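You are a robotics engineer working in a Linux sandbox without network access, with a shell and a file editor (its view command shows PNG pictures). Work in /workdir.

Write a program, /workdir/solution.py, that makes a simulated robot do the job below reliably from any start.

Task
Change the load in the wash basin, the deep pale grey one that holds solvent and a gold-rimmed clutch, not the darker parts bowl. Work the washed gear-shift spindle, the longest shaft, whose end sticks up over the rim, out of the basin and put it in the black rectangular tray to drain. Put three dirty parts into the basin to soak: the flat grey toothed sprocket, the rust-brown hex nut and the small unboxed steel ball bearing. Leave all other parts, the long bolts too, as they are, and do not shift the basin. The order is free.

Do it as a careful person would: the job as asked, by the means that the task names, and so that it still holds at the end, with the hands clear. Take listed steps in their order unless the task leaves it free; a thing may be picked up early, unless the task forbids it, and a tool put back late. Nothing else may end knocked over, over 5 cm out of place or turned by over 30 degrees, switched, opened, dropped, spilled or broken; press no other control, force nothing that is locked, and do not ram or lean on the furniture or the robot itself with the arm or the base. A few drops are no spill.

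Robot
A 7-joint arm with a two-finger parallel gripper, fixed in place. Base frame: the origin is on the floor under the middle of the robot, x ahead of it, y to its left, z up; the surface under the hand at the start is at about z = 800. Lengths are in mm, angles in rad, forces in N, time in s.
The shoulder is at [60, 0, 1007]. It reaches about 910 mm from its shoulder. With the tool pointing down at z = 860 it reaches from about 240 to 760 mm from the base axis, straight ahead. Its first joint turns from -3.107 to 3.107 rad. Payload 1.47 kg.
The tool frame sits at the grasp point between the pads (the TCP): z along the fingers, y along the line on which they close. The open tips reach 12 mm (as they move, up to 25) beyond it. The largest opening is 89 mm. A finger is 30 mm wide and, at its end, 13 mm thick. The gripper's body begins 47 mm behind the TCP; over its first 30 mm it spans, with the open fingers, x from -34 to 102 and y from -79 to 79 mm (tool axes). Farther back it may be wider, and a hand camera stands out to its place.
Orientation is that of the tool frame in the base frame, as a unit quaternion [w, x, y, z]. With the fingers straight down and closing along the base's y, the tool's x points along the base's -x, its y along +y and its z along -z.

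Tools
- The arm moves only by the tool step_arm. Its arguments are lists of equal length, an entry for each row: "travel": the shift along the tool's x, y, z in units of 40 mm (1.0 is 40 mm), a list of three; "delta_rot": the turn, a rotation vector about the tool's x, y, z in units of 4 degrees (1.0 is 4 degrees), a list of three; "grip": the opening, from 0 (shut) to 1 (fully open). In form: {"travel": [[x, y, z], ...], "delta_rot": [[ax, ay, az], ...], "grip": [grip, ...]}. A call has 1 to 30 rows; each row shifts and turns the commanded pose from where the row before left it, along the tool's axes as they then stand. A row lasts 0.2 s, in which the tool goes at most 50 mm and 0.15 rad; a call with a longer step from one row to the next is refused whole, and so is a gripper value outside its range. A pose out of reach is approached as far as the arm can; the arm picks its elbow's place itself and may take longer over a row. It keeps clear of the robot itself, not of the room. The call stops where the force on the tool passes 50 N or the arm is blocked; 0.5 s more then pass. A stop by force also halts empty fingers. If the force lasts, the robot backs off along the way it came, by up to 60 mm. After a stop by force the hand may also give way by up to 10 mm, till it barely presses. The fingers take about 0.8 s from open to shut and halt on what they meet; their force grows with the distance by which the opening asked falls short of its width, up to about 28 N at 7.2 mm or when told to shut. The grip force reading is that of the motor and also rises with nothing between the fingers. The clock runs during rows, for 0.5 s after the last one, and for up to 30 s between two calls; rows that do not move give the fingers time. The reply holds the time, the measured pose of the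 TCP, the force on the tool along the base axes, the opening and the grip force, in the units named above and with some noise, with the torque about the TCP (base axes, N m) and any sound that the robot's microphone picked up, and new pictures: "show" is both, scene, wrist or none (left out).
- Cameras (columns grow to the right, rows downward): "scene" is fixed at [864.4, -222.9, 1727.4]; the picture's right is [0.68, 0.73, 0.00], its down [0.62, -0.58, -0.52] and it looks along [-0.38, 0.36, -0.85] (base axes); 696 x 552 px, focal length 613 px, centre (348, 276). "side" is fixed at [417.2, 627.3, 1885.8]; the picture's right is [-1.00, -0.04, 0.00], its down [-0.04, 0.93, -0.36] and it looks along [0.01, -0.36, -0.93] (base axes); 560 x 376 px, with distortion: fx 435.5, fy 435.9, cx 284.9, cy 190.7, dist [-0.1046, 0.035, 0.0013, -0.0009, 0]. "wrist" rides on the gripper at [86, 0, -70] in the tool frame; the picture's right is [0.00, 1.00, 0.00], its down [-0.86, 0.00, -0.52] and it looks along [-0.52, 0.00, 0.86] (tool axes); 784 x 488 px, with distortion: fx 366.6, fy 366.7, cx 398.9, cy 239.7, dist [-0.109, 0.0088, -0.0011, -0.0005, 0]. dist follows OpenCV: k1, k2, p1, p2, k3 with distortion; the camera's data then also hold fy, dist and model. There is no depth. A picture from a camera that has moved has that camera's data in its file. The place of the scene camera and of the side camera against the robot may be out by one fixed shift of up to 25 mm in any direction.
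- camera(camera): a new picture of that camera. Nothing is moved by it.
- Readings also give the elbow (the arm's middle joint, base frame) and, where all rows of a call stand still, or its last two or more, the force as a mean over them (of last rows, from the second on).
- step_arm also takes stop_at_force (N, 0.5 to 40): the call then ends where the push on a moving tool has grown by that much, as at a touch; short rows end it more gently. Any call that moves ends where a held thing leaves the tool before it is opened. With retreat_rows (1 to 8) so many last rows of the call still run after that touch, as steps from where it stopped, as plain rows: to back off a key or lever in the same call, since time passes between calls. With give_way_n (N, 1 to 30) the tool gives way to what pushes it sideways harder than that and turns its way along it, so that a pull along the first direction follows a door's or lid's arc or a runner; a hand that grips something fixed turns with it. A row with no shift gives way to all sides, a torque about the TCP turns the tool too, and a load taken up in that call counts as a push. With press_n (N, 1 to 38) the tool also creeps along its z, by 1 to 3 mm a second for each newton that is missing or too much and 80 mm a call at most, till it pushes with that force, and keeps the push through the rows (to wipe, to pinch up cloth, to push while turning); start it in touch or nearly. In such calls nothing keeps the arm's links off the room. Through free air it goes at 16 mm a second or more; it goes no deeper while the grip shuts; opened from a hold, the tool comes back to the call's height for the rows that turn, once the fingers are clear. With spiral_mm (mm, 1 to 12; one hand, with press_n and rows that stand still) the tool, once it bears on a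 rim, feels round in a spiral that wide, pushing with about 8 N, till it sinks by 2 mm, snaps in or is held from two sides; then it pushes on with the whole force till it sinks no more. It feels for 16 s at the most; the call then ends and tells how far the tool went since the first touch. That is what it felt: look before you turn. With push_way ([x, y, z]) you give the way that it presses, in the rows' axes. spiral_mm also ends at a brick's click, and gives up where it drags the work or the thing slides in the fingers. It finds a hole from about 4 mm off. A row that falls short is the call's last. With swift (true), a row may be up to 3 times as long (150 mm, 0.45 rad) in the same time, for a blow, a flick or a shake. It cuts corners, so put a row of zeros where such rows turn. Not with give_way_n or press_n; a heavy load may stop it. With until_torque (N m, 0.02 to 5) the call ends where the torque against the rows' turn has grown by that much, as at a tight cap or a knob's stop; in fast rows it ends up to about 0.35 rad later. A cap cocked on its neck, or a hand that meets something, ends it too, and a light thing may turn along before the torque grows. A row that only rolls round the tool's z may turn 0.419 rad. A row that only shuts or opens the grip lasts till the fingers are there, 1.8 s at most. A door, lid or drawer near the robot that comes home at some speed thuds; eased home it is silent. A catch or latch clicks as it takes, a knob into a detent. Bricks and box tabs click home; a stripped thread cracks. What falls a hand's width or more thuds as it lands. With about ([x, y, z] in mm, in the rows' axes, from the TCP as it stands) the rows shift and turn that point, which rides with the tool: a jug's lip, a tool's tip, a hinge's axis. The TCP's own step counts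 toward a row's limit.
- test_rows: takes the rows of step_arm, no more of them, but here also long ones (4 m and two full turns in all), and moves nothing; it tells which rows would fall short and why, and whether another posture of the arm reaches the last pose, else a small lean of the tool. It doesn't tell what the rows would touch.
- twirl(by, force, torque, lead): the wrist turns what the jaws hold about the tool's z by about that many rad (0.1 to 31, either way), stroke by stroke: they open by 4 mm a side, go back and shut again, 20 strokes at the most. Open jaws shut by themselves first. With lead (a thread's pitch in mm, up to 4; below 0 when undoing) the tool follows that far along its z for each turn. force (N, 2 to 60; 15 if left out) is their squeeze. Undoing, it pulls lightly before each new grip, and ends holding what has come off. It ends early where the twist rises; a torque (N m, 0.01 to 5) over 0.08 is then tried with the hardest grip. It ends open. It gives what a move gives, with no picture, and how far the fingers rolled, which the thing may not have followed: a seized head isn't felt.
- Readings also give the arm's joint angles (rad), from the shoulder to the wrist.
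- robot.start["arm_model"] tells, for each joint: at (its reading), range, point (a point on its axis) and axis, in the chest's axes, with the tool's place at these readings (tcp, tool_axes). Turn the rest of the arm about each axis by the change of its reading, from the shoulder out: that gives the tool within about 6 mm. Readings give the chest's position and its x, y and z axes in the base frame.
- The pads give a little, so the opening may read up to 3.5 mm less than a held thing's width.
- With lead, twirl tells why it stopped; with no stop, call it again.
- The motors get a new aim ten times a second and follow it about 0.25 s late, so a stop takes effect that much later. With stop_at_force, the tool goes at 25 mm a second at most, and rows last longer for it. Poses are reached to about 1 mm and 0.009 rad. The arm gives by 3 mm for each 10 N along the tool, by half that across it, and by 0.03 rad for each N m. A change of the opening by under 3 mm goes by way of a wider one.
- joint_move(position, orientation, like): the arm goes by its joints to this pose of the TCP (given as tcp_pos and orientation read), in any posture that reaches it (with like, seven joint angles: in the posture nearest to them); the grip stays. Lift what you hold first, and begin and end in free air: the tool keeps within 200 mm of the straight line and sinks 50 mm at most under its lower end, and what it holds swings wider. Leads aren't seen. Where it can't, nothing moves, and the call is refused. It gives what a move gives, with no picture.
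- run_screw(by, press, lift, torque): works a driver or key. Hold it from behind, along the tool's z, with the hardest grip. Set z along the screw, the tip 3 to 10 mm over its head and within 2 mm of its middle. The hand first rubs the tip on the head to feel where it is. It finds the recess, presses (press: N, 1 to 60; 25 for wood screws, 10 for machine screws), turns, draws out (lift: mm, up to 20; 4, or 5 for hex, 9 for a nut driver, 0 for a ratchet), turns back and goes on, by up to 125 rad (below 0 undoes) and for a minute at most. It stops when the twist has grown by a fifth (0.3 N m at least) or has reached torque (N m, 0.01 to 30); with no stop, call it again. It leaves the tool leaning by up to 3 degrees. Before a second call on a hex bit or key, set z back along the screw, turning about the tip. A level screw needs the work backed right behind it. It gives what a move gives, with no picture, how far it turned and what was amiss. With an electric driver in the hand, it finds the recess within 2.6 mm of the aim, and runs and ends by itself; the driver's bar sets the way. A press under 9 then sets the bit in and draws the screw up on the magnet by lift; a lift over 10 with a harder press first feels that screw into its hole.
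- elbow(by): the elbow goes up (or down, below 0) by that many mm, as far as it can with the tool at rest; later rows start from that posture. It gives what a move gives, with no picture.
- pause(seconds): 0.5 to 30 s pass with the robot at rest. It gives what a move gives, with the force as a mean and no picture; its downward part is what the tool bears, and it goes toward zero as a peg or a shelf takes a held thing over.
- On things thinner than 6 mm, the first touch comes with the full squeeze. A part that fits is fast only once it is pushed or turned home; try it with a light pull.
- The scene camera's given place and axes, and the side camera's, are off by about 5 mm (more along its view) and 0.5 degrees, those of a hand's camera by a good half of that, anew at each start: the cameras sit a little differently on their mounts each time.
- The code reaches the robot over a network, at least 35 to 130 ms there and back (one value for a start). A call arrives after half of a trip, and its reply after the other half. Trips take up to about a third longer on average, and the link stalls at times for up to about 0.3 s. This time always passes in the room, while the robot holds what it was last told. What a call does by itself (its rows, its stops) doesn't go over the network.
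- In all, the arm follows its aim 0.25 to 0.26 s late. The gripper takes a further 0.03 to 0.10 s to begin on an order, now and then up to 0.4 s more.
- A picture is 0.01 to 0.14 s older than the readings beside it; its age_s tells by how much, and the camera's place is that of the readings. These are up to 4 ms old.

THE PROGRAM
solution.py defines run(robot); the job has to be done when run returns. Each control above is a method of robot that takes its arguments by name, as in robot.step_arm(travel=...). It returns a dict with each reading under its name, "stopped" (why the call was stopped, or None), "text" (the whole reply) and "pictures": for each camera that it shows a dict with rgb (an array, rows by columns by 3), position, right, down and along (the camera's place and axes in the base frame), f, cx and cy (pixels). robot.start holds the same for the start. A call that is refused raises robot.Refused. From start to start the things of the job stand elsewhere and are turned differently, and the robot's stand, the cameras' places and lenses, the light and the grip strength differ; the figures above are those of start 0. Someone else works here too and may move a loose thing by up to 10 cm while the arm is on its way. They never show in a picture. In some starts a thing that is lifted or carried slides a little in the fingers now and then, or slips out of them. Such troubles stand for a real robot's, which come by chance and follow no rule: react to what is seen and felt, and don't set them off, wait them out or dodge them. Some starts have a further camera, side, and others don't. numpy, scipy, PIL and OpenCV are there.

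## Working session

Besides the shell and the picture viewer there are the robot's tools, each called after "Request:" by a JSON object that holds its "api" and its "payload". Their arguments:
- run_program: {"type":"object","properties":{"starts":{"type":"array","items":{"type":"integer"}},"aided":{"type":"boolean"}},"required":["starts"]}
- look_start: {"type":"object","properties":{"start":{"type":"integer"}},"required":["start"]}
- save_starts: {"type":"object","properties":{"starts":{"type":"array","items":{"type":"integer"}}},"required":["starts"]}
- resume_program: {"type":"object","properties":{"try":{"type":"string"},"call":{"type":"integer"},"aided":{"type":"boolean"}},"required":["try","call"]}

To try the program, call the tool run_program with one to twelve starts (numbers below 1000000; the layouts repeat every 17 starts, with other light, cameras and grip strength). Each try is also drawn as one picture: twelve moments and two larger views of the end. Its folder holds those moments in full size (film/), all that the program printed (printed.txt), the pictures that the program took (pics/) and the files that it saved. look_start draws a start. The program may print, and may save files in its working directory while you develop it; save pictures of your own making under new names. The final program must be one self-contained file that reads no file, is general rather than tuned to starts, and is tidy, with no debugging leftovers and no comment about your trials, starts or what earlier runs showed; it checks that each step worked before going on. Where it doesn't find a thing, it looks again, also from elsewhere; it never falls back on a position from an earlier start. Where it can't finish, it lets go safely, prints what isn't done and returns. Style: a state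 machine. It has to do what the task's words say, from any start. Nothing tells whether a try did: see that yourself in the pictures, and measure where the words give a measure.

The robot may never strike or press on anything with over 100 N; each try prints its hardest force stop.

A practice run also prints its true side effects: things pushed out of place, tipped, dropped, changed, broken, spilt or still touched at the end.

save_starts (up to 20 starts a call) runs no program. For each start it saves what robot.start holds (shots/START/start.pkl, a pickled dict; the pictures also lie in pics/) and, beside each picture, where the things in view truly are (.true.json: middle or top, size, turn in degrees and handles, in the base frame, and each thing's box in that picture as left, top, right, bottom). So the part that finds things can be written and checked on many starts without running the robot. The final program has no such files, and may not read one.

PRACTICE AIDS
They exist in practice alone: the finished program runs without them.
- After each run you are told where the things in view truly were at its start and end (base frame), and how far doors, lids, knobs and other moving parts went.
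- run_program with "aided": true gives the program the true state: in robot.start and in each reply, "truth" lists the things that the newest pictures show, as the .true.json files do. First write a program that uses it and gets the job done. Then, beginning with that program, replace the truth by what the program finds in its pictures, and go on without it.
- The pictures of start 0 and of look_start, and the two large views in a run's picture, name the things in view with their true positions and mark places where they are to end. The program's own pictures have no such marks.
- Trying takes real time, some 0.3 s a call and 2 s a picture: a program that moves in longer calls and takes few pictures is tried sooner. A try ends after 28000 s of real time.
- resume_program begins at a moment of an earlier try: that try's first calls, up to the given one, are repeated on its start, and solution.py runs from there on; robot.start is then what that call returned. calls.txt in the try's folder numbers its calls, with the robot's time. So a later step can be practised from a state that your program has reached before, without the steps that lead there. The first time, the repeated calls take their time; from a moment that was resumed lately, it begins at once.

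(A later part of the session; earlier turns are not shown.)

```bash
cd /workdir/dev; cat src/a_core.py src/b_*.py
```

```text
"""Change the load of the wash basin: spindle out into the tray, three dirty parts in.

Lengths are in mm and angles in degrees unless a name says otherwise; places are in the base frame.
"""
import contextlib
import copy
import functools
import itertools
from collections import Counter
from dataclasses import dataclass
from enum import Enum, auto

import cv2
import numpy as np
from scipy import ndimage
from scipy.spatial.transform import Rotation

UP = np.array([0.0, 0.0, 1.0])
BENCH = 800.0


# ---------------------------------------------------------------- geometry

def unit(v):
    return v / np.maximum(np.sqrt(dot(v, v)), 1e-9)[..., None]


def dot(a, b):
    return np.einsum("...i,...i->...", a, b)


def short_of(limit, value):
    return np.maximum(limit - value, 0)


def heading(degrees):
    """The level unit vector of a compass direction."""
    a = np.radians(degrees)
    return np.stack([np.cos(a), np.sin(a), np.zeros_like(a)], -1)


def turned(rotation_vectors):
    return Rotation.from_rotvec(rotation_vectors, degrees=True).as_matrix()


def placed(points, origin, axes):
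    """Points of a body in the base frame, for one pose or for many."""
    return origin[..., None, :] + points @ np.swapaxes(axes, -1, -2)


def turn_between(axes, later):
    """The rotation vector that leads from one set of axes to another, about the first set."""
    return Rotation.from_matrix(axes.T @ later).as_rotvec(degrees=True)


def between(start, goal, count):
    """Evenly spaced poses after start, up to goal."""
    (place, axes), turn = start, turn_between(start[1], goal[1])
    return [(place + share * (goal[0] - place), axes @ turned(share * turn)) for share in np.arange(1, count + 1) / count]


def segment(a, b, step):
    return np.linspace(a, b, int(np.linalg.norm(np.subtract(b, a)) / step) + 2)


def straight(a, b, step):
    """Points and tangents of a straight edge."""
    points = segment(a, b, step)
    return points, np.broadcast_to(unit(points[-1] - points[0]), points.shape)


def circle(radius, height=0.0, count=60):
    """Points and tangents of a level circle round the origin."""
    angles = np.arange(count) * 360 / count
    return radius * heading(angles) + height * UP, heading(angles + 90)


def joined(*outlines):
    return tuple(np.vstack(part) for part in zip(*outlines))


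def minimise(cost, guess, spread, rounds=14, count=120):
    """Cross-entropy search. cost takes a row for each candidate; gives the best row and its cost."""
    random = np.random.default_rng(0)
    best = mean = np.array(guess, float)
    cover = np.diag(np.square(np.array(spread, float)))
    for _ in range(rounds):
        tried = random.multivariate_normal(mean, cover, count, method="eigh")
        tried[0] = best
        costs = cost(tried)
        elite = tried[np.argsort(costs)[:count // 7]]
        best, mean = elite[0], elite.mean(0)
        cover = 0.75 * np.cov(elite.T) + 0.25 * cover
    return best, float(costs.min())


def explore(cost, low, high, count=3000, keep=3):
    """Searches a whole box: the best few of many random candidates are refined."""
    tried = np.random.default_rng(0).uniform(low, high, (count, len(low)))
    costs = np.concatenate([cost(rows) for rows in np.array_split(tried, count // 250)])
    spread = np.subtract(high, low) / 14
    return min((minimise(cost, tried[k], spread) for k in np.argsort(costs)[:keep]), key=lambda fit: fit[1])


# ---------------------------------------------------------------- pictures

def edge_field(rgb, thin):
    """Edge directions as doubled-angle vectors, of nearly unit length on any clear edge."""
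    light = np.sqrt(rgb.mean(2) + 10)
    smooth = cv2.GaussianBlur(np.dstack([light, (rgb[..., 0] - rgb[..., 2]) / light]), (0, 0), 0.8)
    gx, gy = cv2.Sobel(smooth, cv2.CV_32F, 1, 0) / 8, cv2.Sobel(smooth, cv2.CV_32F, 0, 1) / 8
    stronger = np.argmax(gx * gx + gy * gy, 2)[..., None]
    gx, gy = (np.take_along_axis(g, stronger, 2)[..., 0] for g in (gx, gy))
    size = np.hypot(gx, gy) + 1e-6
    weight = size ** 2 / (size ** 2 + 0.15 ** 2)
    if thin:
        v, u = np.indices(size.shape, np.float32)
        ahead, behind = (cv2.remap(size, u + k * gx / size, v + k * gy / size, cv2.INTER_LINEAR)
                         for k in (1, -1))
        weight *= np.clip(1 + 4 * (size - np.maximum(ahead, behind)) / size, 0, 1)
    return np.dstack([gx * gx - gy * gy, 2 * gx * gy]) * (weight / size ** 2)[..., None]


def patches(mask, least):
    """The connected parts of a mask that have more than so many cells."""
    labels, _ = ndimage.label(mask)
    return mask & (np.bincount(labels.ravel())[labels] > least)


class View:
    """A picture with its camera. offset corrects the camera's place, along its own axes."""

    def __init__(self, picture, offset=np.zeros(3)):
        self.picture = np.asarray(picture["rgb"])
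        self.axes = np.array([picture["right"], picture["down"], picture["along"]], float)
        self.eye = np.array(picture["position"], float) + offset @ self.axes
        self.lens = np.array([[picture["f"], 0, picture["cx"]],
                              [0, picture.get("fy", picture["f"]), picture["cy"]], [0, 0, 1.0]])
        self.dist = np.array(picture.get("dist", np.zeros(5)), float)
        self.clear = np.ones(self.picture.shape[:2], np.float32)

    @property
    def rgb(self):
        return self.picture.astype(np.float32)

    @property
    def grey(self):
        return cv2.transform(self.rgb, np.full((1, 3), 1 / 3))

    def pixels(self, points):
        local = np.subtract(points, self.eye, dtype=np.float32) @ self.axes.T.astype(np.float32)
        depth = np.maximum(local[..., 2], 1)
        x, y = np.clip(local[..., 0] / depth, -1.7, 1.7), np.clip(local[..., 1] / depth, -1.7, 1.7)
        k1, k2, p1, p2, k3 = self.dist.tolist()
        r = x * x + y * y
        gain = np.maximum(1 + r * (k1 + r * (k2 + r * k3)), 0.7)
        u = x * gain + 2 * p1 * x * y + p2 * (r + 2 * x * x)
        v = y * gain + 2 * p2 * x * y + p1 * (r + 2 * y * y)
        (fx, _, cx), (_, fy, cy) = self.lens[:2].tolist()
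        return np.stack([fx * u + cx, fy * v + cy], -1)

    def rays(self, pixels):
        flat = cv2.undistortPoints(np.array(pixels, float).reshape(-1, 1, 2), self.lens, self.dist)
        return unit(np.insert(flat[:, 0], 2, 1, axis=1) @ self.axes)

    def read(self, layer, points):
        """A layer of the picture at points in space (an array of rows of them); 0 outside it."""
        return cv2.remap(layer, self.pixels(points), None, cv2.INTER_LINEAR)

    def without(self, *bodies):
        """This view, disregarding what convex bodies with the given corners cover."""
        view = copy.copy(self)
        view.clear = self.clear.copy()
        for corners in bodies:
            hull = cv2.convexHull(self.pixels(corners).round().astype(np.int32))
            cv2.fillConvexPoly(view.clear, hull, 0)
            cv2.polylines(view.clear, [hull], True, 0, 9)
        return view

    def change_since(self, earlier):
        """For each pixel, whether it differs from what an earlier view from the same pose showed."""
        points = self.rays(np.dstack(np.indices(self.clear.shape)[::-1])).reshape(self.picture.shape)
        points *= (BENCH + 30 - self.eye[2]) / np.minimum(points[..., 2:], -0.1)
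        points += self.eye
        seen = cv2.erode(self.clear * earlier.read(earlier.clear, points), np.ones((11, 11)), borderValue=0) > 0.99
        drift, _ = cv2.phaseCorrelate(*((grey - cv2.GaussianBlur(grey, (0, 0), 2)) * seen
                                        for grey in (self.grey, earlier.read(earlier.grey, points))))
        pixels = earlier.pixels(points) + np.clip(np.float32(drift), -6, 6)
        now, then = (np.log(cv2.GaussianBlur(rgb, (0, 0), 1) + 15)
                     for rgb in (self.rgb, cv2.remap(earlier.rgb, pixels, None, cv2.INTER_LINEAR)))
        shade = np.clip(128 + 100 * (now - then), 0, 255).astype(np.uint8)
        now -= (cv2.medianBlur(shade, 121) - 128.0) / 100
        near = np.ones((3, 3))
        differs = np.maximum(now - cv2.dilate(then, near), cv2.erode(then, near) - now).max(2) > 0.13
        return patches(ndimage.binary_closing(differs & seen, iterations=2), 40)

    def where_changed(self, earlier):
        """This view, disregarding all that looks as it did in an earlier view from the same pose."""
        view = self.without()
        view.clear *= ndimage.binary_fill_holes(ndimage.binary_dilation(self.change_since(earlier), iterations=6))
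        return view

    def support(self, points, tangents, blur):
        """For each point of an outline, how well an edge of the picture runs along it (-1 to 1)."""
        here = self.pixels(points)
        a, b = np.moveaxis(unit(self.pixels(points + tangents) - here), -1, 0)
        field = cv2.remap(blurred_edges(self, blur), here, None, cv2.INTER_LINEAR)
        return np.clip(field[..., 0] * (b * b - a * a) - 2 * field[..., 1] * a * b, -1, 1)


@functools.lru_cache(maxsize=8)
def blurred_edges(view, blur):
    field = edge_field(view.rgb, thin=True) * view.clear[..., None]
    return cv2.GaussianBlur(field, (0, 0), blur) * (0.8 + 0.9 * blur)


class Chart:
    """A square, level grid of places round a centre, to look at pictures from straight above."""

    def __init__(self, centre, half, step):
        self.step = step
        ticks = np.arange(-round(half / step), round(half / step) + 1) * step
        x, y = np.meshgrid(ticks, ticks)
        self.places = (np.stack([x, y, np.zeros_like(x)], -1) + centre).astype(np.float32)

    def at(self, layer, points, outside=0.0):
        """A layer of the chart under points (an array of rows of them)."""
        cells = ((points - self.places[0, 0])[..., :2] / self.step).astype(np.float32)
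        return cv2.remap(layer.astype(np.float32), cells, None, cv2.INTER_LINEAR, borderValue=outside)

    def peaks(self, score, apart, count):
        """The places and values of the highest local peaks of a layer."""
        rows, columns = np.nonzero(score == ndimage.maximum_filter(score, int(apart / self.step)))
        order = np.argsort(-score[rows, columns])[:count]
        return [(self.places[r, c].astype(float), score[r, c]) for r, c in zip(rows[order], columns[order])]

    def edges(self, view):
        field = edge_field(view.read(view.rgb, self.places), thin=False)
        return field * cv2.erode(view.read(view.clear, self.places), np.ones((5, 5)))[..., None]

    def match(self, field, outline, blur):
        """How well an edge field follows a level outline centred on each place."""
        points, tangents = outline
        reach = int((np.abs(points[:, :2]).max() + 3 * blur) / self.step) + 2
        columns, rows = (points[:, :2] / self.step + reach).round().astype(int).T
        a, b = tangents[:, 0], tangents[:, 1]
        score = 0
        for channel, weights in enumerate((b * b - a * a, -2 * a * b)):
            kernel = np.zeros((2 * reach + 1,) * 2, np.float32)
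            np.add.at(kernel, (rows, columns), weights / len(points))
            kernel = cv2.GaussianBlur(kernel, (0, 0), blur / self.step)
            score += cv2.filter2D(field[..., channel], -1, kernel, borderType=cv2.BORDER_CONSTANT)
        return score


def fit_outline(views, outline, guess, spread, blurs=(2.5, 1.0)):
    """Fits the parameters of outline(parameters, view) to the edges of the views."""
    for blur in blurs:
        def cost(rows):
            return -np.mean([view.support(*outline(rows, view), blur).mean(-1) for view in views], 0)
        guess, misfit = minimise(cost, guess, spread)
        spread = np.multiply(spread, 0.35)
    return guess, -misfit


# ---------------------------------------------------------------- the hand's shape

FULL_OPENING = 89.0
CAMERA_MOUNT = np.array([86.0, 0.0, -70.0])
MIRROR = np.array([1, -1, 1])
# Outward from the pad, and back from the tip.
FINGER_SECTION = [(0, 0), (0, 8), (0, 17), (0, 27), (0, 37), (0, 47), (9, 57), (18, 66),
                  (12, 0), (12, 8), (13, 17), (15, 27), (16, 37), (27, 41), (38, 41), (39, 50), (39, 59)]
OPEN_FINGER_PROFILE = np.array([(15, 52.9, -18), (15, 51.2, 9.3), (15, 44.4, 9.3),
                                (-15, 44.6, 10.6), (-15, 44.5, -22)])


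def tip_reach(opening):
    """How far the finger tips stand beyond the TCP; they swing on 55 mm links."""
    return np.sqrt(55 ** 2 - (opening / 2 - 9) ** 2) - 30


def box_shell(xs, ys, zs, step=12):
    ticks = [np.linspace(a, b, int(np.ceil((b - a) / step)) + 1) for a, b in (xs, ys, zs)]
    grid = np.stack(np.meshgrid(*ticks, indexing="ij"), -1)
    outside = np.ones(grid.shape[:3], bool)
    outside[1:-1, 1:-1, 1:-1] = False
    return grid[outside]


def finger_shape(opening):
    """Points on the finger at +y, in the tool frame."""
    return np.array([(x, opening / 2 + y, tip_reach(opening) - back)
                     for y, back in FINGER_SECTION for x in (-15, -5, 5, 15)])


def hand_shape(opening):
    """Points on the whole hand, in the tool frame."""
    side = np.vstack([finger_shape(opening), box_shell((-7, 7), (62, 79), (-62, -42)),
                      box_shell((-7, 7), (72, 86), (-88, -60))])
    body = box_shell((-23, 23), (-53, 53), (-150, -47), 14)
    body[:, 0] *= 1 + (-47 - body[:, 2]) / 160
    return np.vstack([side, side * MIRROR, body, box_shell((-57, -33), (-15, 15), (-122, -80), 15),
                      box_shell((74, 112), (-16, 16), (-100, -64), 16)])


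def tool_axes(compass, lean, roll=0.0):
    """The tool leaning from straight down towards a compass direction, the camera on that side."""
    angles = np.stack(np.broadcast_arrays(compass, -lean, -roll), -1)
    return Rotation.from_euler("ZYZ", angles, degrees=True).as_matrix() * [1, -1, -1]


def camera_offset(shots):
    """How far the hand camera sits from its given place, from the open fingers' silhouettes."""
    mount = np.mean([(picture["position"] - place) @ axes for picture, place, axes in shots], 0)
    pose = {name: np.mean([picture[name] @ axes for picture, _, axes in shots], 0)
            for name in ("right", "down", "along")}
    view = View(dict(shots[0][0], position=mount, rgb=np.mean([s[0]["rgb"] for s in shots], 0), **pose))
    light = cv2.GaussianBlur(np.log(view.grey + 8), (0, 0), 1)
    corners = OPEN_FINGER_PROFILE
    points = np.vstack([np.linspace(a, b, 12)[1:-1] for a, b in zip(corners, corners[1:])])
    tangents = np.repeat(unit(np.diff(corners, axis=0)), 10, 0)
    points, tangents = joined((points, tangents), (points * MIRROR, -tangents * MIRROR))
    offset = np.zeros(3)
    for gap, spread in ((16, 4), (6, 2), (2, 0.7)):
        def cost(rows):
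            shifted = points - (rows @ view.axes)[:, None]
            here = view.pixels(shifted)
            out = gap * unit(view.pixels(shifted + tangents) - here)[..., ::-1] * np.float32([-1, 1])
            inside, outside = (cv2.remap(light, here + side, None, cv2.INTER_LINEAR,
                                         borderMode=cv2.BORDER_REPLICATE) for side in (-out, out))
            return np.tanh(inside - outside).mean(-1)
        offset, misfit = minimise(cost, offset, [spread] * 3)
    return offset if misfit < -0.3 else np.zeros(3)


def wrist_view(picture, place, axes, opening, offset):
    fingers = [placed(finger_shape(opening) * side, place, axes) for side in (1, MIRROR)]
    return View(picture, offset).without(*fingers)
```

```bash
cd /workdir/dev; cat src/c_find.py
```

```text
# ---------------------------------------------------------------- the things: shapes and finders

def cylinder_gap(points, centre, axis, radius, half_length):
    """Signed distance from points to a solid cylinder."""
    offset = points - centre
    along = offset @ axis
    out = np.sqrt(np.maximum(dot(offset, offset) - along ** 2, 0)) - radius
    over = np.abs(along) - half_length
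    return np.hypot(np.maximum(out, 0), np.maximum(over, 0)) + np.minimum(np.maximum(out, over), 0)


def wall_gap(out, height, foot, top, rim_width):
    """Distance to a flaring wall with a rolled rim, in its cross-section (outward, upward)."""
    dx, dz = np.subtract(top, foot)
    share = np.clip(((out - foot[0]) * dx + (height - foot[1]) * dz) / (dx * dx + dz * dz), 0, 1)
    wall = np.hypot(out - foot[0] - share * dx, height - foot[1] - share * dz) - 2
    rim = np.hypot(out - np.clip(out, top[0] + 3, top[0] + rim_width - 5), height - top[1]) - 5
    return np.minimum(wall, rim)


@dataclass
class Basin:
    """The wash basin; origin is the middle of its foot."""
    origin: np.ndarray
    RIM, HEIGHT, FLOOR_RADIUS, FLOOR = 121.0, 92.0, 89.0, 4.0
    OUTLINE = joined(circle(121.2, 90.8), circle(107.8, 92.5), circle(94.5, 14))

    def radius_of(self, points):
        return np.linalg.norm((points - self.origin)[..., :2], axis=-1)

    def encloses(self, point):
        return self.radius_of(point) < self.FLOOR_RADIUS + 2

    def gap(self, points):
        radius, height = self.radius_of(points), points[..., 2] - self.origin[2]
        return np.minimum(wall_gap(radius, height, (91, 2), (111, 87), 11),
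                          np.maximum(height - self.FLOOR, radius - self.FLOOR_RADIUS))

    def refit(self, views):
        points, tangents = self.OUTLINE
        shift, score = fit_outline(
            views, lambda rows, _: (points + self.origin + np.insert(rows, 2, 0, 1)[:, None], tangents),
            [0, 0], [4, 4])
        return Basin(self.origin + np.append(shift, 0)), score

    def shown_by(self, view):
        points, tangents = self.OUTLINE
        return view.support(points[None] + self.origin, tangents, 2.5).mean() > 0.1


def basin_candidates(views):
    """Round vessels of the basin's size, the palest first."""
    chart = Chart(np.array([550, 0, BENCH + Basin.HEIGHT]), 750, 2.5)
    found = []
    for view in views:
        for place, score in chart.peaks(chart.match(chart.edges(view), circle(Basin.RIM, 0, 200), 2), 150, 2):
            basin = Basin(place - Basin.HEIGHT * UP)
            wall = view.read(view.grey, basin.origin + circle(102, 70)[0][None])
            found.append((score * np.mean(wall) / np.mean(view.grey), basin))
    found.sort(key=lambda item: -item[0])
    distinct = []
    for _, basin in found:
        if all(other.radius_of(basin.origin) > 100 for other in distinct):
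            distinct.append(basin)
    return distinct


@dataclass
class Clutch:
    """The clutch in the basin; centre is the middle of its gold rim."""
    centre: np.ndarray
    axis: np.ndarray

    def gap(self, points):
        return np.min([cylinder_gap(points, self.centre - depth * self.axis, self.axis, radius, half)
                       for depth, radius, half in ((18, 56, 13), (5, 53, 5), (0, 28, 10))], 0)


def find_clutch(views, basin):
    """Fits the gold rim, first by its colour and then by its edges. None if there is no such rim."""
    def ring(rows, outline):
        axes = turned(np.insert(rows[:, 3:], 2, 0, 1))
        return placed(outline[0], rows[:, :3], axes), outline[1] @ np.swapaxes(axes, 1, 2)

    gold = []
    for view in views:
        yellow = 3 * (view.rgb[..., 1] - view.rgb[..., 2]) / (view.rgb.sum(2) + 30)
        yellow -= np.median(view.read(yellow, basin.origin + circle(106, 75)[0][None]))
        gold.append(cv2.GaussianBlur(np.clip(yellow / 0.1 - 0.8, 0, 1) * np.clip(view.grey / 45 - 0.9, 0, 1), (0, 0), 5))

    def cost(rows):
        points = ring(rows, circle(46, 0, 30))[0]
        return -np.mean([view.read(layer, points).mean(-1) for view, layer in zip(views, gold)], 0)

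    middle, span = np.r_[basin.origin + 50 * UP, 0, 0], np.array([55, 55, 35, 50, 50])
    guess, misfit = explore(cost, middle - span, middle + span)
    if misfit > -0.45:
        return None
    rim = joined(circle(53.2), circle(39))
    row, _ = fit_outline(views, lambda rows, _: ring(rows, rim), guess, [1.5] * 5)
    return Clutch(row[:3], turned(np.append(row[3:], 0))[:, 2])


def rounded_rectangle(half_x, half_y, corner, height, step=9):
    pieces = []
    for quarter, (sx, sy) in enumerate(((1, 1), (-1, 1), (-1, -1), (1, -1))):
        angles = 90 * quarter + np.array([22.5, 45, 67.5])
        middle = np.array([sx * (half_x - corner), sy * (half_y - corner), height])
        pieces.append((middle + corner * heading(angles), heading(angles + 90)))
    for side in (1, -1):
        for a, b in (((side * half_x, corner - half_y, height), (side * half_x, half_y - corner, height)),
                     ((corner - half_x, side * half_y, height), (half_x - corner, side * half_y, height))):
            pieces.append(straight(a, b, step))
    return joined(*pieces)


@dataclass
class Tray:
    """The drain tray; origin is the middle of its floor, and the long sides run along its y."""
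    origin: np.ndarray
    axes: np.ndarray
    HALF, CORNER, HEIGHT = np.array([110.0, 161.0]), 22.0, 47.0
    OUTLINE = joined(rounded_rectangle(121, 171, 27, 45), rounded_rectangle(111, 161.5, 23, 0))

    def section(self, points):
        """How far points lie outside the floor's edge, and how high above the floor."""
        local = (points - self.origin) @ self.axes
        past = np.abs(local[..., :2]) - (self.HALF - self.CORNER)
        out = np.linalg.norm(np.maximum(past, 0), axis=-1) + np.minimum(past.max(-1), 0) - self.CORNER
        return out, local[..., 2]

    def wall_gap(self, points):
        return wall_gap(*self.section(points), (2, 0), (12, 42), 13)

    def on_floor(self, points):
        """The points of the floor's plane straight under or over the given ones."""
        return points - (self.section(points)[1] / self.axes[2, 2])[..., None] * UP

    def holds(self, points):
        out, height = self.section(points)
        return out.max() < 8 and height.max() < self.HEIGHT + 10

    def shown_by(self, view):
        points, tangents = self.OUTLINE
        return view.support(placed(points, self.origin, self.axes)[None], tangents @ self.axes.T, 4.0).mean() > 0.1

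    def walls(self):
        """The corners of the walls and rim, in short pieces."""
        corners = self.HALF * np.array([(1, 1), (-1, 1), (-1, -1), (1, -1), (1, 1)])
        foot = np.vstack([segment(a, b, 40)[:-1] for a, b in zip(corners, corners[1:])])
        rings = [np.insert(foot * (1 + out / self.HALF), 2, height, axis=1)
                 for out, height in ((-3, 0), (10, self.HEIGHT), (25, self.HEIGHT), (25, self.HEIGHT - 8))]
        sections = placed(np.stack(rings, 1), self.origin, self.axes)
        return np.hstack([sections, np.roll(sections, 1, 0)])

    def refit(self, views, spread=3.0):
        def outline(rows, _):
            axes = turned(rows[:, 3:]) @ self.axes
            return (placed(self.OUTLINE[0], self.origin + rows[:, :3], axes),
                    self.OUTLINE[1] @ np.swapaxes(axes, 1, 2))
        row, score = fit_outline(views, outline, np.zeros(6), spread * np.array([1, 1, 1, 0.6, 0.6, 0.4]),
                                 (4, 2, 1))
        return Tray(self.origin + row[:3], turned(row[3:]) @ self.axes), score


def tray_candidates(views):
    """Rectangles of the tray's size, the clearest first."""
    chart = Chart(np.array([550, 0, BENCH + 5 + Tray.HEIGHT]), 750, 3)
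    field = sum(chart.edges(view) for view in views)
    field /= np.maximum(sum(view.read(view.clear, chart.places) for view in views), 1)[..., None]
    points, tangents = rounded_rectangle(126, 176, 32, 0, 3)
    best, best_yaw = np.zeros((2, *field.shape[:2]))
    for yaw in range(-90, 90, 3):
        axes = turned(yaw * UP)
        score = chart.match(field, (points @ axes.T, tangents @ axes.T), 4)
        best, best_yaw = np.maximum(best, score), np.where(score > best, yaw, best_yaw)
    return [Tray(place - Tray.HEIGHT * UP, turned(chart.at(best_yaw, place[None, None])[0, 0] * UP))
            for place, _ in chart.peaks(best, 120, 3)]


@dataclass
class Spindle:
    """The spindle; origin is its plain end, its x runs to the splined end and its z along the hooked arm."""
    origin: np.ndarray
    axes: np.ndarray
    LENGTH, COLLAR, RADIUS, COLLAR_RADIUS, ARM = 230.0, 169.0, 6.3, 8.3, 40.0
    BONES = np.vstack([segment((4, 0, 0), (226, 0, 0), 9), segment((170, 0, 9), (170, 0, 36), 9), [(152, 0, 32)]])

    def bones(self):
        """Points along shaft and arm; the metal lies within about RADIUS of them."""
        return placed(self.BONES, self.origin, self.axes)

    def point(self, along):
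        return self.origin + along * self.axes[:, 0]

    def gap(self, points):
        return np.min([np.linalg.norm(points - bone, axis=-1) for bone in self.bones()], 0) - self.RADIUS - 1

    def shown_by(self, view):
        return spindle_scores([view], self.origin[None], self.axes[None, :, 0], 3.0)[0] > 0.05


def shaft_marks(first, last, radius, step, weight):
    """Rows of (along, sideways, towards the eye, 1 if the edge runs crosswise, weight) for a shaft's sides."""
    return [(s, side * radius, 0, 0, weight) for s in np.arange(first, last, step) for side in (1, -1)]


def shoulder_marks(along, radius):
    return [(along, k * radius, radius * np.sqrt(1 - k * k), 1, 1) for k in (-0.5, 0, 0.5)]


# An outline counts for a shaft; edges that run on beside or beyond it count against it.
ANY_SHAFT = shaft_marks(-48, 49, 6.3, 12, 1) + shaft_marks(-48, 49, 12, 12, -0.7)
PLAIN_HALF = (shaft_marks(5, 98, 6.6, 10, 1) + shaft_marks(5, 98, 14, 20, -1)
              + shoulder_marks(0, 3) + shaft_marks(-28, -6, 6.3, 10, -2))
SPLINED_HALF = (shaft_marks(102, 158, 6.3, 6, 1.5) + shaft_marks(102, 158, 10.5, 12, -2)
                + shoulder_marks(161.5, 8.3) + shaft_marks(163, 179, 8.3, 5, 1.5) + shoulder_marks(179.5, 8.3)
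                + shaft_marks(184, 230, 5.5, 6, 1.5) + shaft_marks(184, 230, 9.5, 12, -2)
                + shoulder_marks(230, 2) + shaft_marks(237, 260, 5.5, 10, -2))
HOOKED_ARM = joined(*[straight(a, b, 3) for a, b in itertools.pairwise(
    [(163.5, 0, 9), (164, 0, 29), (147, 0, 27), (147, 0, 34), (165, 0, 40), (176, 0, 38), (177.5, 0, 9)])])


def shaft_scores(views, origin, direction, blur, marks):
    """How well the views show the marks on shafts with these origins and directions (0 to 1)."""
    marks, total = np.array(marks), 0
    for view in views:
        across = unit(np.cross(direction, origin - view.eye))
        frame = np.stack([direction, across, np.cross(direction, across)], -2)
        points, tangents = origin[:, None] + marks[:, :3] @ frame, frame[:, marks[:, 3].astype(int)]
        total += np.maximum(view.support(points, tangents, blur), 0) @ marks[:, 4]
    return total / len(views) / np.maximum(marks[:, 4], 0).sum()


def spindle_scores(views, origin, direction, blur):
    """Both halves of the spindle must show; a shorter shaft matches only one."""
    plain, splined = (shaft_scores(views, origin, direction, blur, half) for half in (PLAIN_HALF, SPLINED_HALF))
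    return 0.15 * plain + 0.45 * splined + 0.4 * np.minimum(plain, splined)


def shaft_lines(views, centre, radius):
    """Guesses for the spindle's axis, from pairs of straight edges in two views: points and directions."""
    edges = []
    for view in views:
        lines = cv2.createLineSegmentDetector().detect((16 * np.sqrt(view.grey)).astype(np.uint8))[0]
        if lines is None:
            continue
        lines = lines.reshape(-1, 2, 2)
        lines = lines[ndimage.map_coordinates(view.clear, lines.mean(1).T[::-1], order=0) > 0]
        lines = lines[np.argsort(-np.linalg.norm(lines[:, 0] - lines[:, 1], axis=1))[:90]]
        if len(lines):
            edges.append((view, view.rays(lines).reshape(-1, 2, 3)))
    points, directions = [np.zeros((0, 3))], [np.zeros((0, 3))]
    for (one, a), (two, b) in itertools.combinations(edges, 2):
        i, j, side_a, side_b = (index.ravel() for index in np.meshgrid(range(len(a)), range(len(b)), (1, -1), (1, -1)))
        na, nb = unit(np.cross(a[:, 0], a[:, 1]))[i], unit(np.cross(b[:, 0], b[:, 1]))[j]
        direction = np.cross(na, nb)
        keep = np.linalg.norm(direction, axis=1) > 0.12
        i, j, side_a, side_b, na, nb = (x[keep] for x in (i, j, side_a, side_b, na, nb))
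        direction, middle = unit(direction[keep]), unit(a[i].sum(1))
        eye = one.eye + Spindle.RADIUS * side_a[:, None] * na
        point = eye + middle * ((dot(nb, two.eye - eye) + Spindle.RADIUS * side_b) / dot(nb, middle))[:, None]
        keep = ((np.linalg.norm((point - centre)[:, :2], axis=1) < radius) & (np.abs(direction[:, 2]) < 0.85)
                & (point[:, 2] > BENCH - 5) & (point[:, 2] < BENCH + 140)
                & (dot(unit(point - two.eye), unit(b[j].sum(1))) > 0.93))
        points.append(point[keep])
        directions.append(direction[keep])
    return np.vstack(points), np.vstack(directions)


def arm_scores(views, origin, axes, blur):
    """How well the views show the hooked arm of spindles in some poses; a view counts as it faces the arm."""
    points, tangents = placed(HOOKED_ARM[0], origin, axes), HOOKED_ARM[1] @ np.swapaxes(axes, 1, 2)
    support, seen = 0, 0.3
    for view in views:
        face_on = np.abs(dot(axes[:, :, 1], unit(points[:, 0] - view.eye)))
        support += face_on * view.support(points, tangents, blur).mean(1)
        seen += face_on
    return support / seen


def refit_spindle(views, origin, direction, support):
    """Fits the shaft, then the turn of the arm round it, then both; gives the score and the fit.

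    A shaft's height shows only weakly, so one that nearly rests on the surface is drawn down onto it.
    """
    down = unit(np.cross(direction, np.cross(direction, UP)))
    first = np.column_stack([direction, np.cross(down, direction), down])

    def poses(rows):
        axes = first @ turned(rows[:, 3:] * [0, 0.7, 0.7]) @ turned(rows[:, 3:] * [4, 0, 0])
        return origin + 150 * direction + rows[:, :3] @ first.T - 150 * axes[..., 0], axes

    def cost(blur, with_arm):
        def misfit(rows):
            ends, axes = poses(rows)
            bones = placed(Spindle.BONES[(Spindle.BONES[:, 2] == 0) | with_arm], ends, axes)
            heights = bones[..., 2] - support(bones) + np.minimum(Spindle.BONES[:bones.shape[1], 2], 4) - Spindle.RADIUS
            return (0.02 * short_of(-2, heights.min(1)) + 0.004 * np.clip(heights[:, 13], 0, 15)
                    - spindle_scores(views, ends, axes[..., 0], blur)
                    - (0.4 * arm_scores(views, ends, axes, blur) - 0.012 * axes[:, 2, 2] if with_arm else 0))
        return misfit

    row, _ = minimise(cost(1.6, False), np.zeros(6), [2] * 6, 10, 90)
    turns = np.array([(row[0] + slide, *row[1:3], turn, *row[4:]) for slide in (-4, 0, 4) for turn in range(-45, 45)])
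    row, _ = minimise(cost(1.0, True), turns[cost(1.6, True)(turns).argmin()], [1.2] * 6, 10, 90)
    end, axes = poses(row[None])
    score = spindle_scores(views, end, axes[..., 0], 1.0) + 0.4 * arm_scores(views, end, axes, 1.0)
    return score[0], Spindle(end[0], axes[0])


def find_spindle(views, centre, radius, support, least_score):
    """The spindle within a radius of a place, from three or more views; None if it isn't there."""
    points, directions = shaft_lines(views, centre, radius)
    if not len(points):
        return None
    strong = shaft_scores(views, points[:30000], directions[:30000], 1.6, ANY_SHAFT)
    slide = np.tile(np.arange(0, Spindle.LENGTH, 4.0), 2)[:, None]
    signs = np.repeat([1, -1], len(slide) // 2)[:, None]
    guesses = []
    for k in np.argsort(-strong)[:120]:
        way = signs * directions[k]
        origin = points[k] - slide * way
        sunk = short_of(BENCH, origin[:, 2] + np.minimum(Spindle.LENGTH * way[:, 2], 0))
        scores = spindle_scores(views, origin, way, 1.6) - 0.003 * sunk
        guesses.append((scores.max(), origin[scores.argmax()], way[scores.argmax()]))
    guesses.sort(key=lambda guess: -guess[0])
    fits = sorted((refit_spindle(views, origin, way, support) for _, origin, way in guesses[:8]), key=lambda fit: -fit[0])
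    fits += [refit_spindle(views, fit.point(Spindle.LENGTH), -fit.axes[:, 0], support) for _, fit in fits[:3]]
    score, spindle = max(fits, key=lambda fit: fit[0])
    return spindle if score > least_score else None


def spindle_leads(changes, basin, near):
    """The middles of the largest patches near a place, outside the basin, that views show to have changed."""
    chart = Chart(near * [1, 1, 0] + (BENCH + 15) * UP, 330, 3)
    changed = np.max([view.read(view.clear, chart.places) for view in changes], 0) > 0.5
    labels, count = ndimage.label(changed & (basin.radius_of(chart.places) > Basin.RIM))
    spots = sorted((chart.places[labels == k + 1] for k in range(count)), key=len, reverse=True)
    return [places.mean(0) for places in spots[:3] if len(places) * chart.step ** 2 > 1500]
```

```bash
cd /workdir/dev; cat src/d_parts.py src/f_arm.py
```

```text
def polar_kernel(chart, radius):
    ticks = np.arange(-int(radius / chart.step) - 1, int(radius / chart.step) + 2) * chart.step
    x, y = np.meshgrid(ticks, ticks)
    return np.hypot(x, y), np.arctan2(y, x)


def band(distance, radius, width):
    weight = np.exp(-((distance - radius) / width) ** 2)
    return weight / weight.sum()


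def filtered(layer, kernel):
    return cv2.filter2D(layer, -1, kernel.astype(np.float32))


def rings(*radii):
    return joined(*[circle(radius, 0, 120) for radius in radii])


def sprocket_likeness(chart, view):
    """Edges that zigzag fourteen times round a hub with concentric edges."""
    field = chart.edges(view)
    distance, angle = polar_kernel(chart, 34)
    rim = band(distance, 27.8, 2.2)
    teeth = np.hypot(*(filtered(field[..., 1], rim * wave * np.cos(2 * angle))
                       - filtered(field[..., 0], rim * wave * np.sin(2 * angle))
                       for wave in (np.cos(14 * angle), np.sin(14 * angle))))
    hub = chart.match(field, rings(9.5, 9.5, 13.5, 22), 0.8)
    return np.minimum(3 * teeth, 1.3 * teeth + 0.7 * hub)


def bearing_likeness(chart, view):
    """Two bright races with a duller shield between them, and nothing concentric beyond."""
    light = np.log(view.read(view.grey, chart.places) + 10)
    distance, _ = polar_kernel(chart, 18)
    shield = filtered(light, band(distance, 11.7, 1))
    races = np.minimum(*(filtered(light, band(distance, radius, 0.8)) - shield for radius in (8.6, 14.6)))
    field = chart.edges(view)
    round_edges = np.minimum(chart.match(field, rings(7.3, 9.8), 0.8), chart.match(field, rings(13.7, 16), 0.8))
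    beyond = np.maximum(chart.match(field, rings(22), 1), 0)
    rusty = filtered(rust_layer(chart, view), band(distance, 9, 2))
    return 0.8 * round_edges - 0.3 * beyond + 0.3 * np.tanh(races / 0.06) - 0.6 * rusty


def rust_layer(chart, view):
    rgb = view.read(view.rgb, chart.places)
    red, green, blue = np.moveaxis(rgb, -1, 0) / (rgb.mean(2) + 20)
    orange = np.minimum(red - green - 0.5 * np.maximum(green - blue - 0.2, 0), 3 * (green - blue))
    return np.clip(orange / 0.15 - 0.7, 0, 1)


def nut_likeness(chart, view):
    """A rust-coloured patch of the nut's size that stands alone."""
    rust = rust_layer(chart, view)
    distance, _ = polar_kernel(chart, 28)
    bore = chart.match(chart.edges(view), rings(5.5, 5.5, 10.8), 0.6)
    patch = filtered(rust, band(distance, 7.5, 2.5))
    return patch * (0.7 + 0.4 * bore) - 2 * filtered(rust, band(distance, 24, 3))


def toothed(root, tip, teeth):
    """Points and tangents of a level, toothed outline."""
    angles = np.arange(4 * teeth + 1) * 90 / teeth
    corners = np.resize([root, root, tip, tip], len(angles))[:, None] * heading(angles)
    return (corners[1:] + corners[:-1]) / 2, unit(np.diff(corners, axis=0))


def face_rings(*radii):
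    return joined(*[circle(radius, 0, 16) for radius in radii])


@dataclass(frozen=True, eq=False)
class Part:
    """A dirty part. A convincing likeness names it anywhere, a plausible one near where it was last.

    A part whose likeness holds only while it lies flat has the outlines of its rim and its face as well.
    """
    name: str
    width: float
    thickness: float
    narrowest: float
    likeness: object
    convincing: float
    plausible: float
    rim: tuple = None
    face: tuple = None

    def shape(self, axis):
        """Points round the part, from its centre."""
        points = np.vstack([circle(self.width / 2, side * self.thickness / 2, 12)[0] for side in (1, -1)])
        return Rotation.align_vectors([axis], [UP])[0].apply(points)

    def summit(self, axis):
        """The middle of the part's highest face or edge, from its centre."""
        points = self.shape(axis)
        return points[points[:, 2] > points[:, 2].max() - 3].mean(0)


PARTS = (Part("sprocket", 60.0, 7.0, 50.0, sprocket_likeness, 0.42, 0.33, toothed(26, 29.7, 14), face_rings(9.5, 13.5, 22)),
         Part("ball bearing", 32.0, 9.0, 26.0, bearing_likeness, 0.62, 0.58, circle(16, 0, 24), face_rings(7.3, 9.8, 13.7)),
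         Part("hex nut", 23.0, 12.0, 9.0, nut_likeness, 0.62, 0.42))


def sightings(part, view, centre, half, step):
    """Places where one view shows something like the part: (likeness, the middle of its top), best first."""
    chart = Chart(centre, half + part.width / 2, step)
    steep = unit(view.eye - chart.places)[..., 2] > 0.62
    inside = np.abs(chart.places - centre).max(-1) <= half
    score = part.likeness(chart, view) * view.read(view.clear, chart.places) * (steep & inside)
    return [(value, place) for place, value in chart.peaks(score, 30, 4)]


def part_leads(part, views, basin):
    """The likeliest places for the part outside the basin, from views over the bench."""
    seen = [found for view in views for x, y in itertools.product((-200, 200), repeat=2)
            for found in sightings(part, view, view.eye * [1, 1, 0] + [x, y, BENCH + 13], 200, 1.0)]
    leads = []
    for score, place in sorted(seen, key=lambda found: -found[0]):
        if (score > 0.7 * part.plausible and not basin.encloses(place)
                and all(np.linalg.norm(place - lead) > 30 for lead in leads)):
            leads.append(place)
    return leads[:4]


def changed_spots(part, changes, basin, near):
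    """Places outside the basin where views agree on a change of the part's size; those near a place count most."""
    chart = Chart(near * [1, 1, 0] + (BENCH + 15) * UP, 400, 2.0)
    disc = polar_kernel(chart, part.width / 2)[0] < part.width / 2
    votes = sum(view.read(cv2.erode(view.clear, np.ones((9, 9))), chart.places) for view in changes)
    voters = sum(view.read(np.ones_like(view.clear), chart.places) for view in changes)
    distance = np.linalg.norm((chart.places - near)[..., :2], axis=-1)
    score = filtered((votes / (voters + 1)) ** 2, disc / disc.sum()) / (1 + distance / 200)
    outside = basin.radius_of(chart.places) > Basin.RIM - 20
    return [place for place, value in chart.peaks(score * outside, 50, 4) if value > 0.02]


def locate_part(part, views, near, half):
    """The part's likeness and the middle of its top, from views that look at it from different sides."""
    def crossing(view, points, height):
        return view.eye + (points - view.eye) * ((height - view.eye[2]) / (points[..., 2] - view.eye[2]))[..., None]

    best = (-1.0, near)
    for level in near[2] + np.arange(0, 95, 15):
        chart = Chart(near * [1, 1, 0] + level * UP, half + 50, 0.5)
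        layers = [part.likeness(chart, view) * view.read(view.clear, chart.places) for view in views]
        inside = np.linalg.norm((chart.places - near)[..., :2], axis=-1) < half
        for first, layer in zip(views, layers):
            for place, _ in chart.peaks(layer * inside, 20, 2):
                line = crossing(first, place, np.arange(max(level - 10, near[2] - 4), level + 10, 0.5))
                score = np.mean([chart.at(other, crossing(view, line, level)[None])[0]
                                 for view, other in zip(views, layers)], 0)
                best = max(best, (score.max(), line[score.argmax()]), key=lambda found: found[0])
    return best


def pose_scores(part, views, centres, axes, blur):
    """How well the views show the part in each of some poses: its rims, its near face and the streaks on its side.

    Edges must show both lengthwise and crosswise, which those of a long, straight thing do not.
    """
    rim, face = ([vectors @ np.swapaxes(axes, 1, 2) for vectors in outline] for outline in (part.rim, part.face))
    axis = axes[:, None, :, 2]
    total = weight = 0
    for view in views:
        toward = unit(view.eye - centres)[:, None]
        facing, on_side = dot(toward, axis), np.clip(2 * dot(toward, unit(rim[0])), 0, 1)
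        to_face, lengthwise = np.sign(facing)[..., None] * part.thickness / 2 * axis, unit(np.cross(axis, toward))
        for (points, tangents), shift, seen in ((rim, to_face, 1), (rim, -to_face, on_side), (face, to_face, np.abs(facing)),
                                                ((rim[0], axis), 0, on_side * (1 - np.abs(facing)))):
            share = dot(tangents, lengthwise) ** 2 / (1.001 - dot(tangents, toward) ** 2)
            weights = np.stack([share, 1 - share]) * seen
            total += (weights * view.support(centres[:, None] + shift + points, tangents, blur)).sum(-1)
            weight += weights.sum(-1)
    return 0.6 * (total / weight).min(0) + 0.4 * (total / weight).mean(0)


def fallen_part(part, views, foot, half):
    """The part in any pose over a place of the surface: how well it fits, its centre and its upward axis."""
    def poses(rows):
        axes = turned(rows[:, 3:] * [1, 1, 0]) @ turned(rows[:, 3:] * UP)
        resting = (part.thickness * np.abs(axes[:, 2, 2]) + part.width * np.hypot(*axes[:, 2, :2].T)) / 2
        return foot + np.column_stack([rows[:, :2], resting + np.abs(rows[:, 2]) - 3]), axes

    def cost(blur):
        return lambda rows: -pose_scores(part, views, *poses(rows), blur)

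    tried = np.random.default_rng(0).uniform([-half, -half, 0, -90, -90, 0], [half, half, 1, 90, 90, 360], (15000, 6))
    tried[:, 2] = 2 + 25 * tried[:, 2] ** 3
    fits = list(zip(tried, np.concatenate([cost(2.5)(rows) for rows in np.array_split(tried, 40)])))
    for keep, blur, spread in ((24, 2.5, 1.0), (8, 1.6, 1.0), (3, 1.0, 0.4)):
        fits = [minimise(cost(blur), row, spread * np.array([2.5, 2.5, 2.5, 12, 12, 10]), 7, 70)
                for row, _ in sorted(fits, key=lambda fit: fit[1])[:keep]]
    row, misfit = min(fits, key=lambda fit: fit[1])
    centre, axes = (x[0] for x in poses(row[None]))
    return -misfit, centre, axes[:, 2] * np.sign(axes[2, 2])


def clutter(chart, views):
    """Where something lies on the chart's surface: sharp edges that every view puts at the same place."""
    agreed = np.full(chart.places.shape[:2], np.inf)
    for view in views:
        rgb = view.read(view.rgb, chart.places)
        light = np.sqrt(rgb.mean(2) + 10)
        sharp = 0
        for layer in (light, (rgb[..., 0] - rgb[..., 2]) / light):
            fine, coarse = (cv2.GaussianBlur(layer, (0, 0), blur / chart.step) for blur in (0.8, 2.5))
            sharp = np.maximum(sharp, np.abs(fine - coarse))
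        hidden = ndimage.binary_dilation(view.read(view.clear, chart.places) < 0.99, iterations=7)
        agreed = np.minimum(agreed, np.where(hidden, np.inf, ndimage.maximum_filter(sharp, int(3 / chart.step))))
    return patches(ndimage.binary_closing((agreed > 0.16) & np.isfinite(agreed), iterations=2), 70 / chart.step ** 2)


def basin_floor(chart, views, soaking):
    """How fully the basin's floor is taken (0 to 1): bare floor is dark, and thin things show faintly.

    soaking gives the place of each part that has been put there; under the solvent it looks dark too.
    """
    brush = cv2.getStructuringElement(cv2.MORPH_ELLIPSE, (int(13 / chart.step) | 1,) * 2)
    taken = 1.0
    for view in views:
        light = np.log(cv2.GaussianBlur(view.read(view.grey, chart.places), (0, 0), 0.7 / chart.step) + 6)
        faint = light - cv2.morphologyEx(light, cv2.MORPH_OPEN, brush) > 0.22
        bright = (light > np.percentile(light, 12) + 0.8) | (view.read(view.clear, chart.places) < 0.99)
        taken = np.minimum(taken, cv2.morphologyEx(np.maximum(0.25 * faint, bright), cv2.MORPH_CLOSE, brush))
    for part, place in soaking.items():
        taken[np.linalg.norm((chart.places - place)[..., :2], axis=-1) < part.width / 2] = 1.0
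    return taken


def newcomer(part, basin, views, earlier):
    """Where a patch of the part's size has changed most in or on the basin, and by how much.

    The views agree on a thing only at its own height, and not at all on the solvent's ripples.
    """
    found = []
    for height in range(12, 110, 8):
        chart = Chart(basin.origin + height * UP, 150, 1.0)
        now, then = (np.log([cv2.GaussianBlur(view.read(view.rgb, chart.places), (0, 0), 1) + 15 for view in seen])
                     for seen in (views, earlier))
        clear = np.array([view.read(view.clear, chart.places) > 0.99 for view in views])
        inside = basin.radius_of(chart.places) < 90 + 0.4 * height
        change = np.median((now - then) * clear[..., None], 0)
        change = np.clip(change - np.median(change[inside], 0), -0.7, 0.7)
        disc = polar_kernel(chart, part.width / 2)[0] < part.width / 2
        strength = np.abs(filtered(change, disc / disc.sum())).max(2)
        found += chart.peaks(strength * inside * (1 - 0.002 * height), 30, 1)
    return max(found, key=lambda item: item[1])


# ---------------------------------------------------------------- the arm

class Hindered(Exception):
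    """A move that should have been free did not reach its end."""


class Slipped(Exception):
    """The held thing has left the fingers."""


class Arm:
    """Moves, grips and looks, in the base frame. A pose is a place and a matrix of axes."""

    def __init__(self, robot):
        self.robot, self.reading = robot, robot.start
        self.aim = self.pose
        self.asked_opening = FULL_OPENING
        self.holding = False
        self.camera_offset = np.zeros(3)

    @property
    def pose(self):
        w, x, y, z = self.reading["orientation"]
        return np.array(self.reading["tcp_pos"], float), Rotation.from_quat([x, y, z, w]).as_matrix()

    @property
    def opening(self):
        return self.reading["opening"]

    @property
    def joints(self):
        return self.reading["joint angles"]

    @property
    def stopped(self):
        return self.reading["stopped"] or ""

    def check_hold(self):
        if self.holding and (self.opening < 3 or "left the tool" in self.stopped):
            self.holding = False
            raise Slipped

    def step(self, poses, **options):
        """One call with a row for each pose. The aim follows the robot's commanded pose."""
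        rows = list(zip([self.aim] + poses, poses))
        self.reading = self.robot.step_arm(
            travel=[((goal - place) @ axes / 40).tolist() for (place, axes), (goal, _) in rows],
            delta_rot=[(turn_between(axes, goal) / 4).tolist() for (_, axes), (_, goal) in rows],
            grip=[self.asked_opening / FULL_OPENING] * len(rows), **options)
        if self.stopped or "out of reach" in self.reading["text"]:
            way = [pose for start, goal in rows for pose in between(start, goal, 12)]
            nearest = min(way, key=lambda pose: np.linalg.norm(pose[0] - self.pose[0]))
            self.aim = nearest if "as was asked" in self.stopped else self.pose
        else:
            self.aim = poses[-1]
        self.check_hold()

    def follow(self, poses, pace=35.0, guard=None):
        """Goes through poses by pace mm a row. With a guard (N), tells whether a touch ended the move."""
        way = []
        for start, goal in zip([self.aim] + poses, poses):
            length, turn = np.linalg.norm(goal[0] - start[0]), np.linalg.norm(turn_between(start[1], goal[1]))
            way += between(start, goal, int(max(length / pace, turn / min(7, pace / 3))) + 1)
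        for first in range(0, len(way), 30):
            self.step(way[first:first + 30], **({"stop_at_force": guard} if guard else {}))
            if guard and "force" in self.stopped:
                return True
            if self.stopped or "out of reach" in self.reading["text"]:
                raise Hindered
        return False

    def shift(self, by, pace=35.0, guard=None):
        place, axes = self.aim
        return self.follow([(place + by, axes)], pace, guard)

    def wipe(self, by, force):
        """Slides the finger tips along while they press with a force (N)."""
        place, axes = self.aim
        self.step(between(self.aim, (place + by, axes), int(np.linalg.norm(by) / 3) + 1), press_n=force)
        self.aim = self.pose

    def roll_back(self):
        """Turns the last joint to the middle of its range."""
        place, axes = self.aim
        self.follow([(place, axes @ turned([0, 0, -np.degrees(self.joints[6])]))])

    def settle(self, pose, rolls=None):
        """Takes up a pose in free air exactly, in a posture like the present one or with the given rolling joints."""
        x, y, z, w = Rotation.from_matrix(pose[1]).as_quat().tolist()
        like = list(self.joints)
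        if rolls is not None:
            like[::2] = np.radians(rolls).tolist()
        try:
            self.reading = self.robot.joint_move(position=pose[0].tolist(), orientation=[w, x, y, z], like=like)
        except self.robot.Refused:
            return
        self.aim = self.pose if self.stopped else pose
        self.check_hold()

    def open(self, opening):
        self.asked_opening, self.holding = opening, False
        self.step([self.aim])

    def grip(self, narrowest, widest):
        """Shuts the fingers, but no further than needed to find a thing of such a width; tells whether they hold one."""
        for opening in (max(narrowest - 4, 0.0), 0.0):
            self.open(opening)
            if not narrowest < self.opening < widest:
                return False
        self.holding = True
        return True

    def shot(self):
        return self.robot.camera(camera="wrist")["pictures"]["wrist"], *self.pose

    def look(self):
        return wrist_view(*self.shot(), self.opening, self.camera_offset)
```

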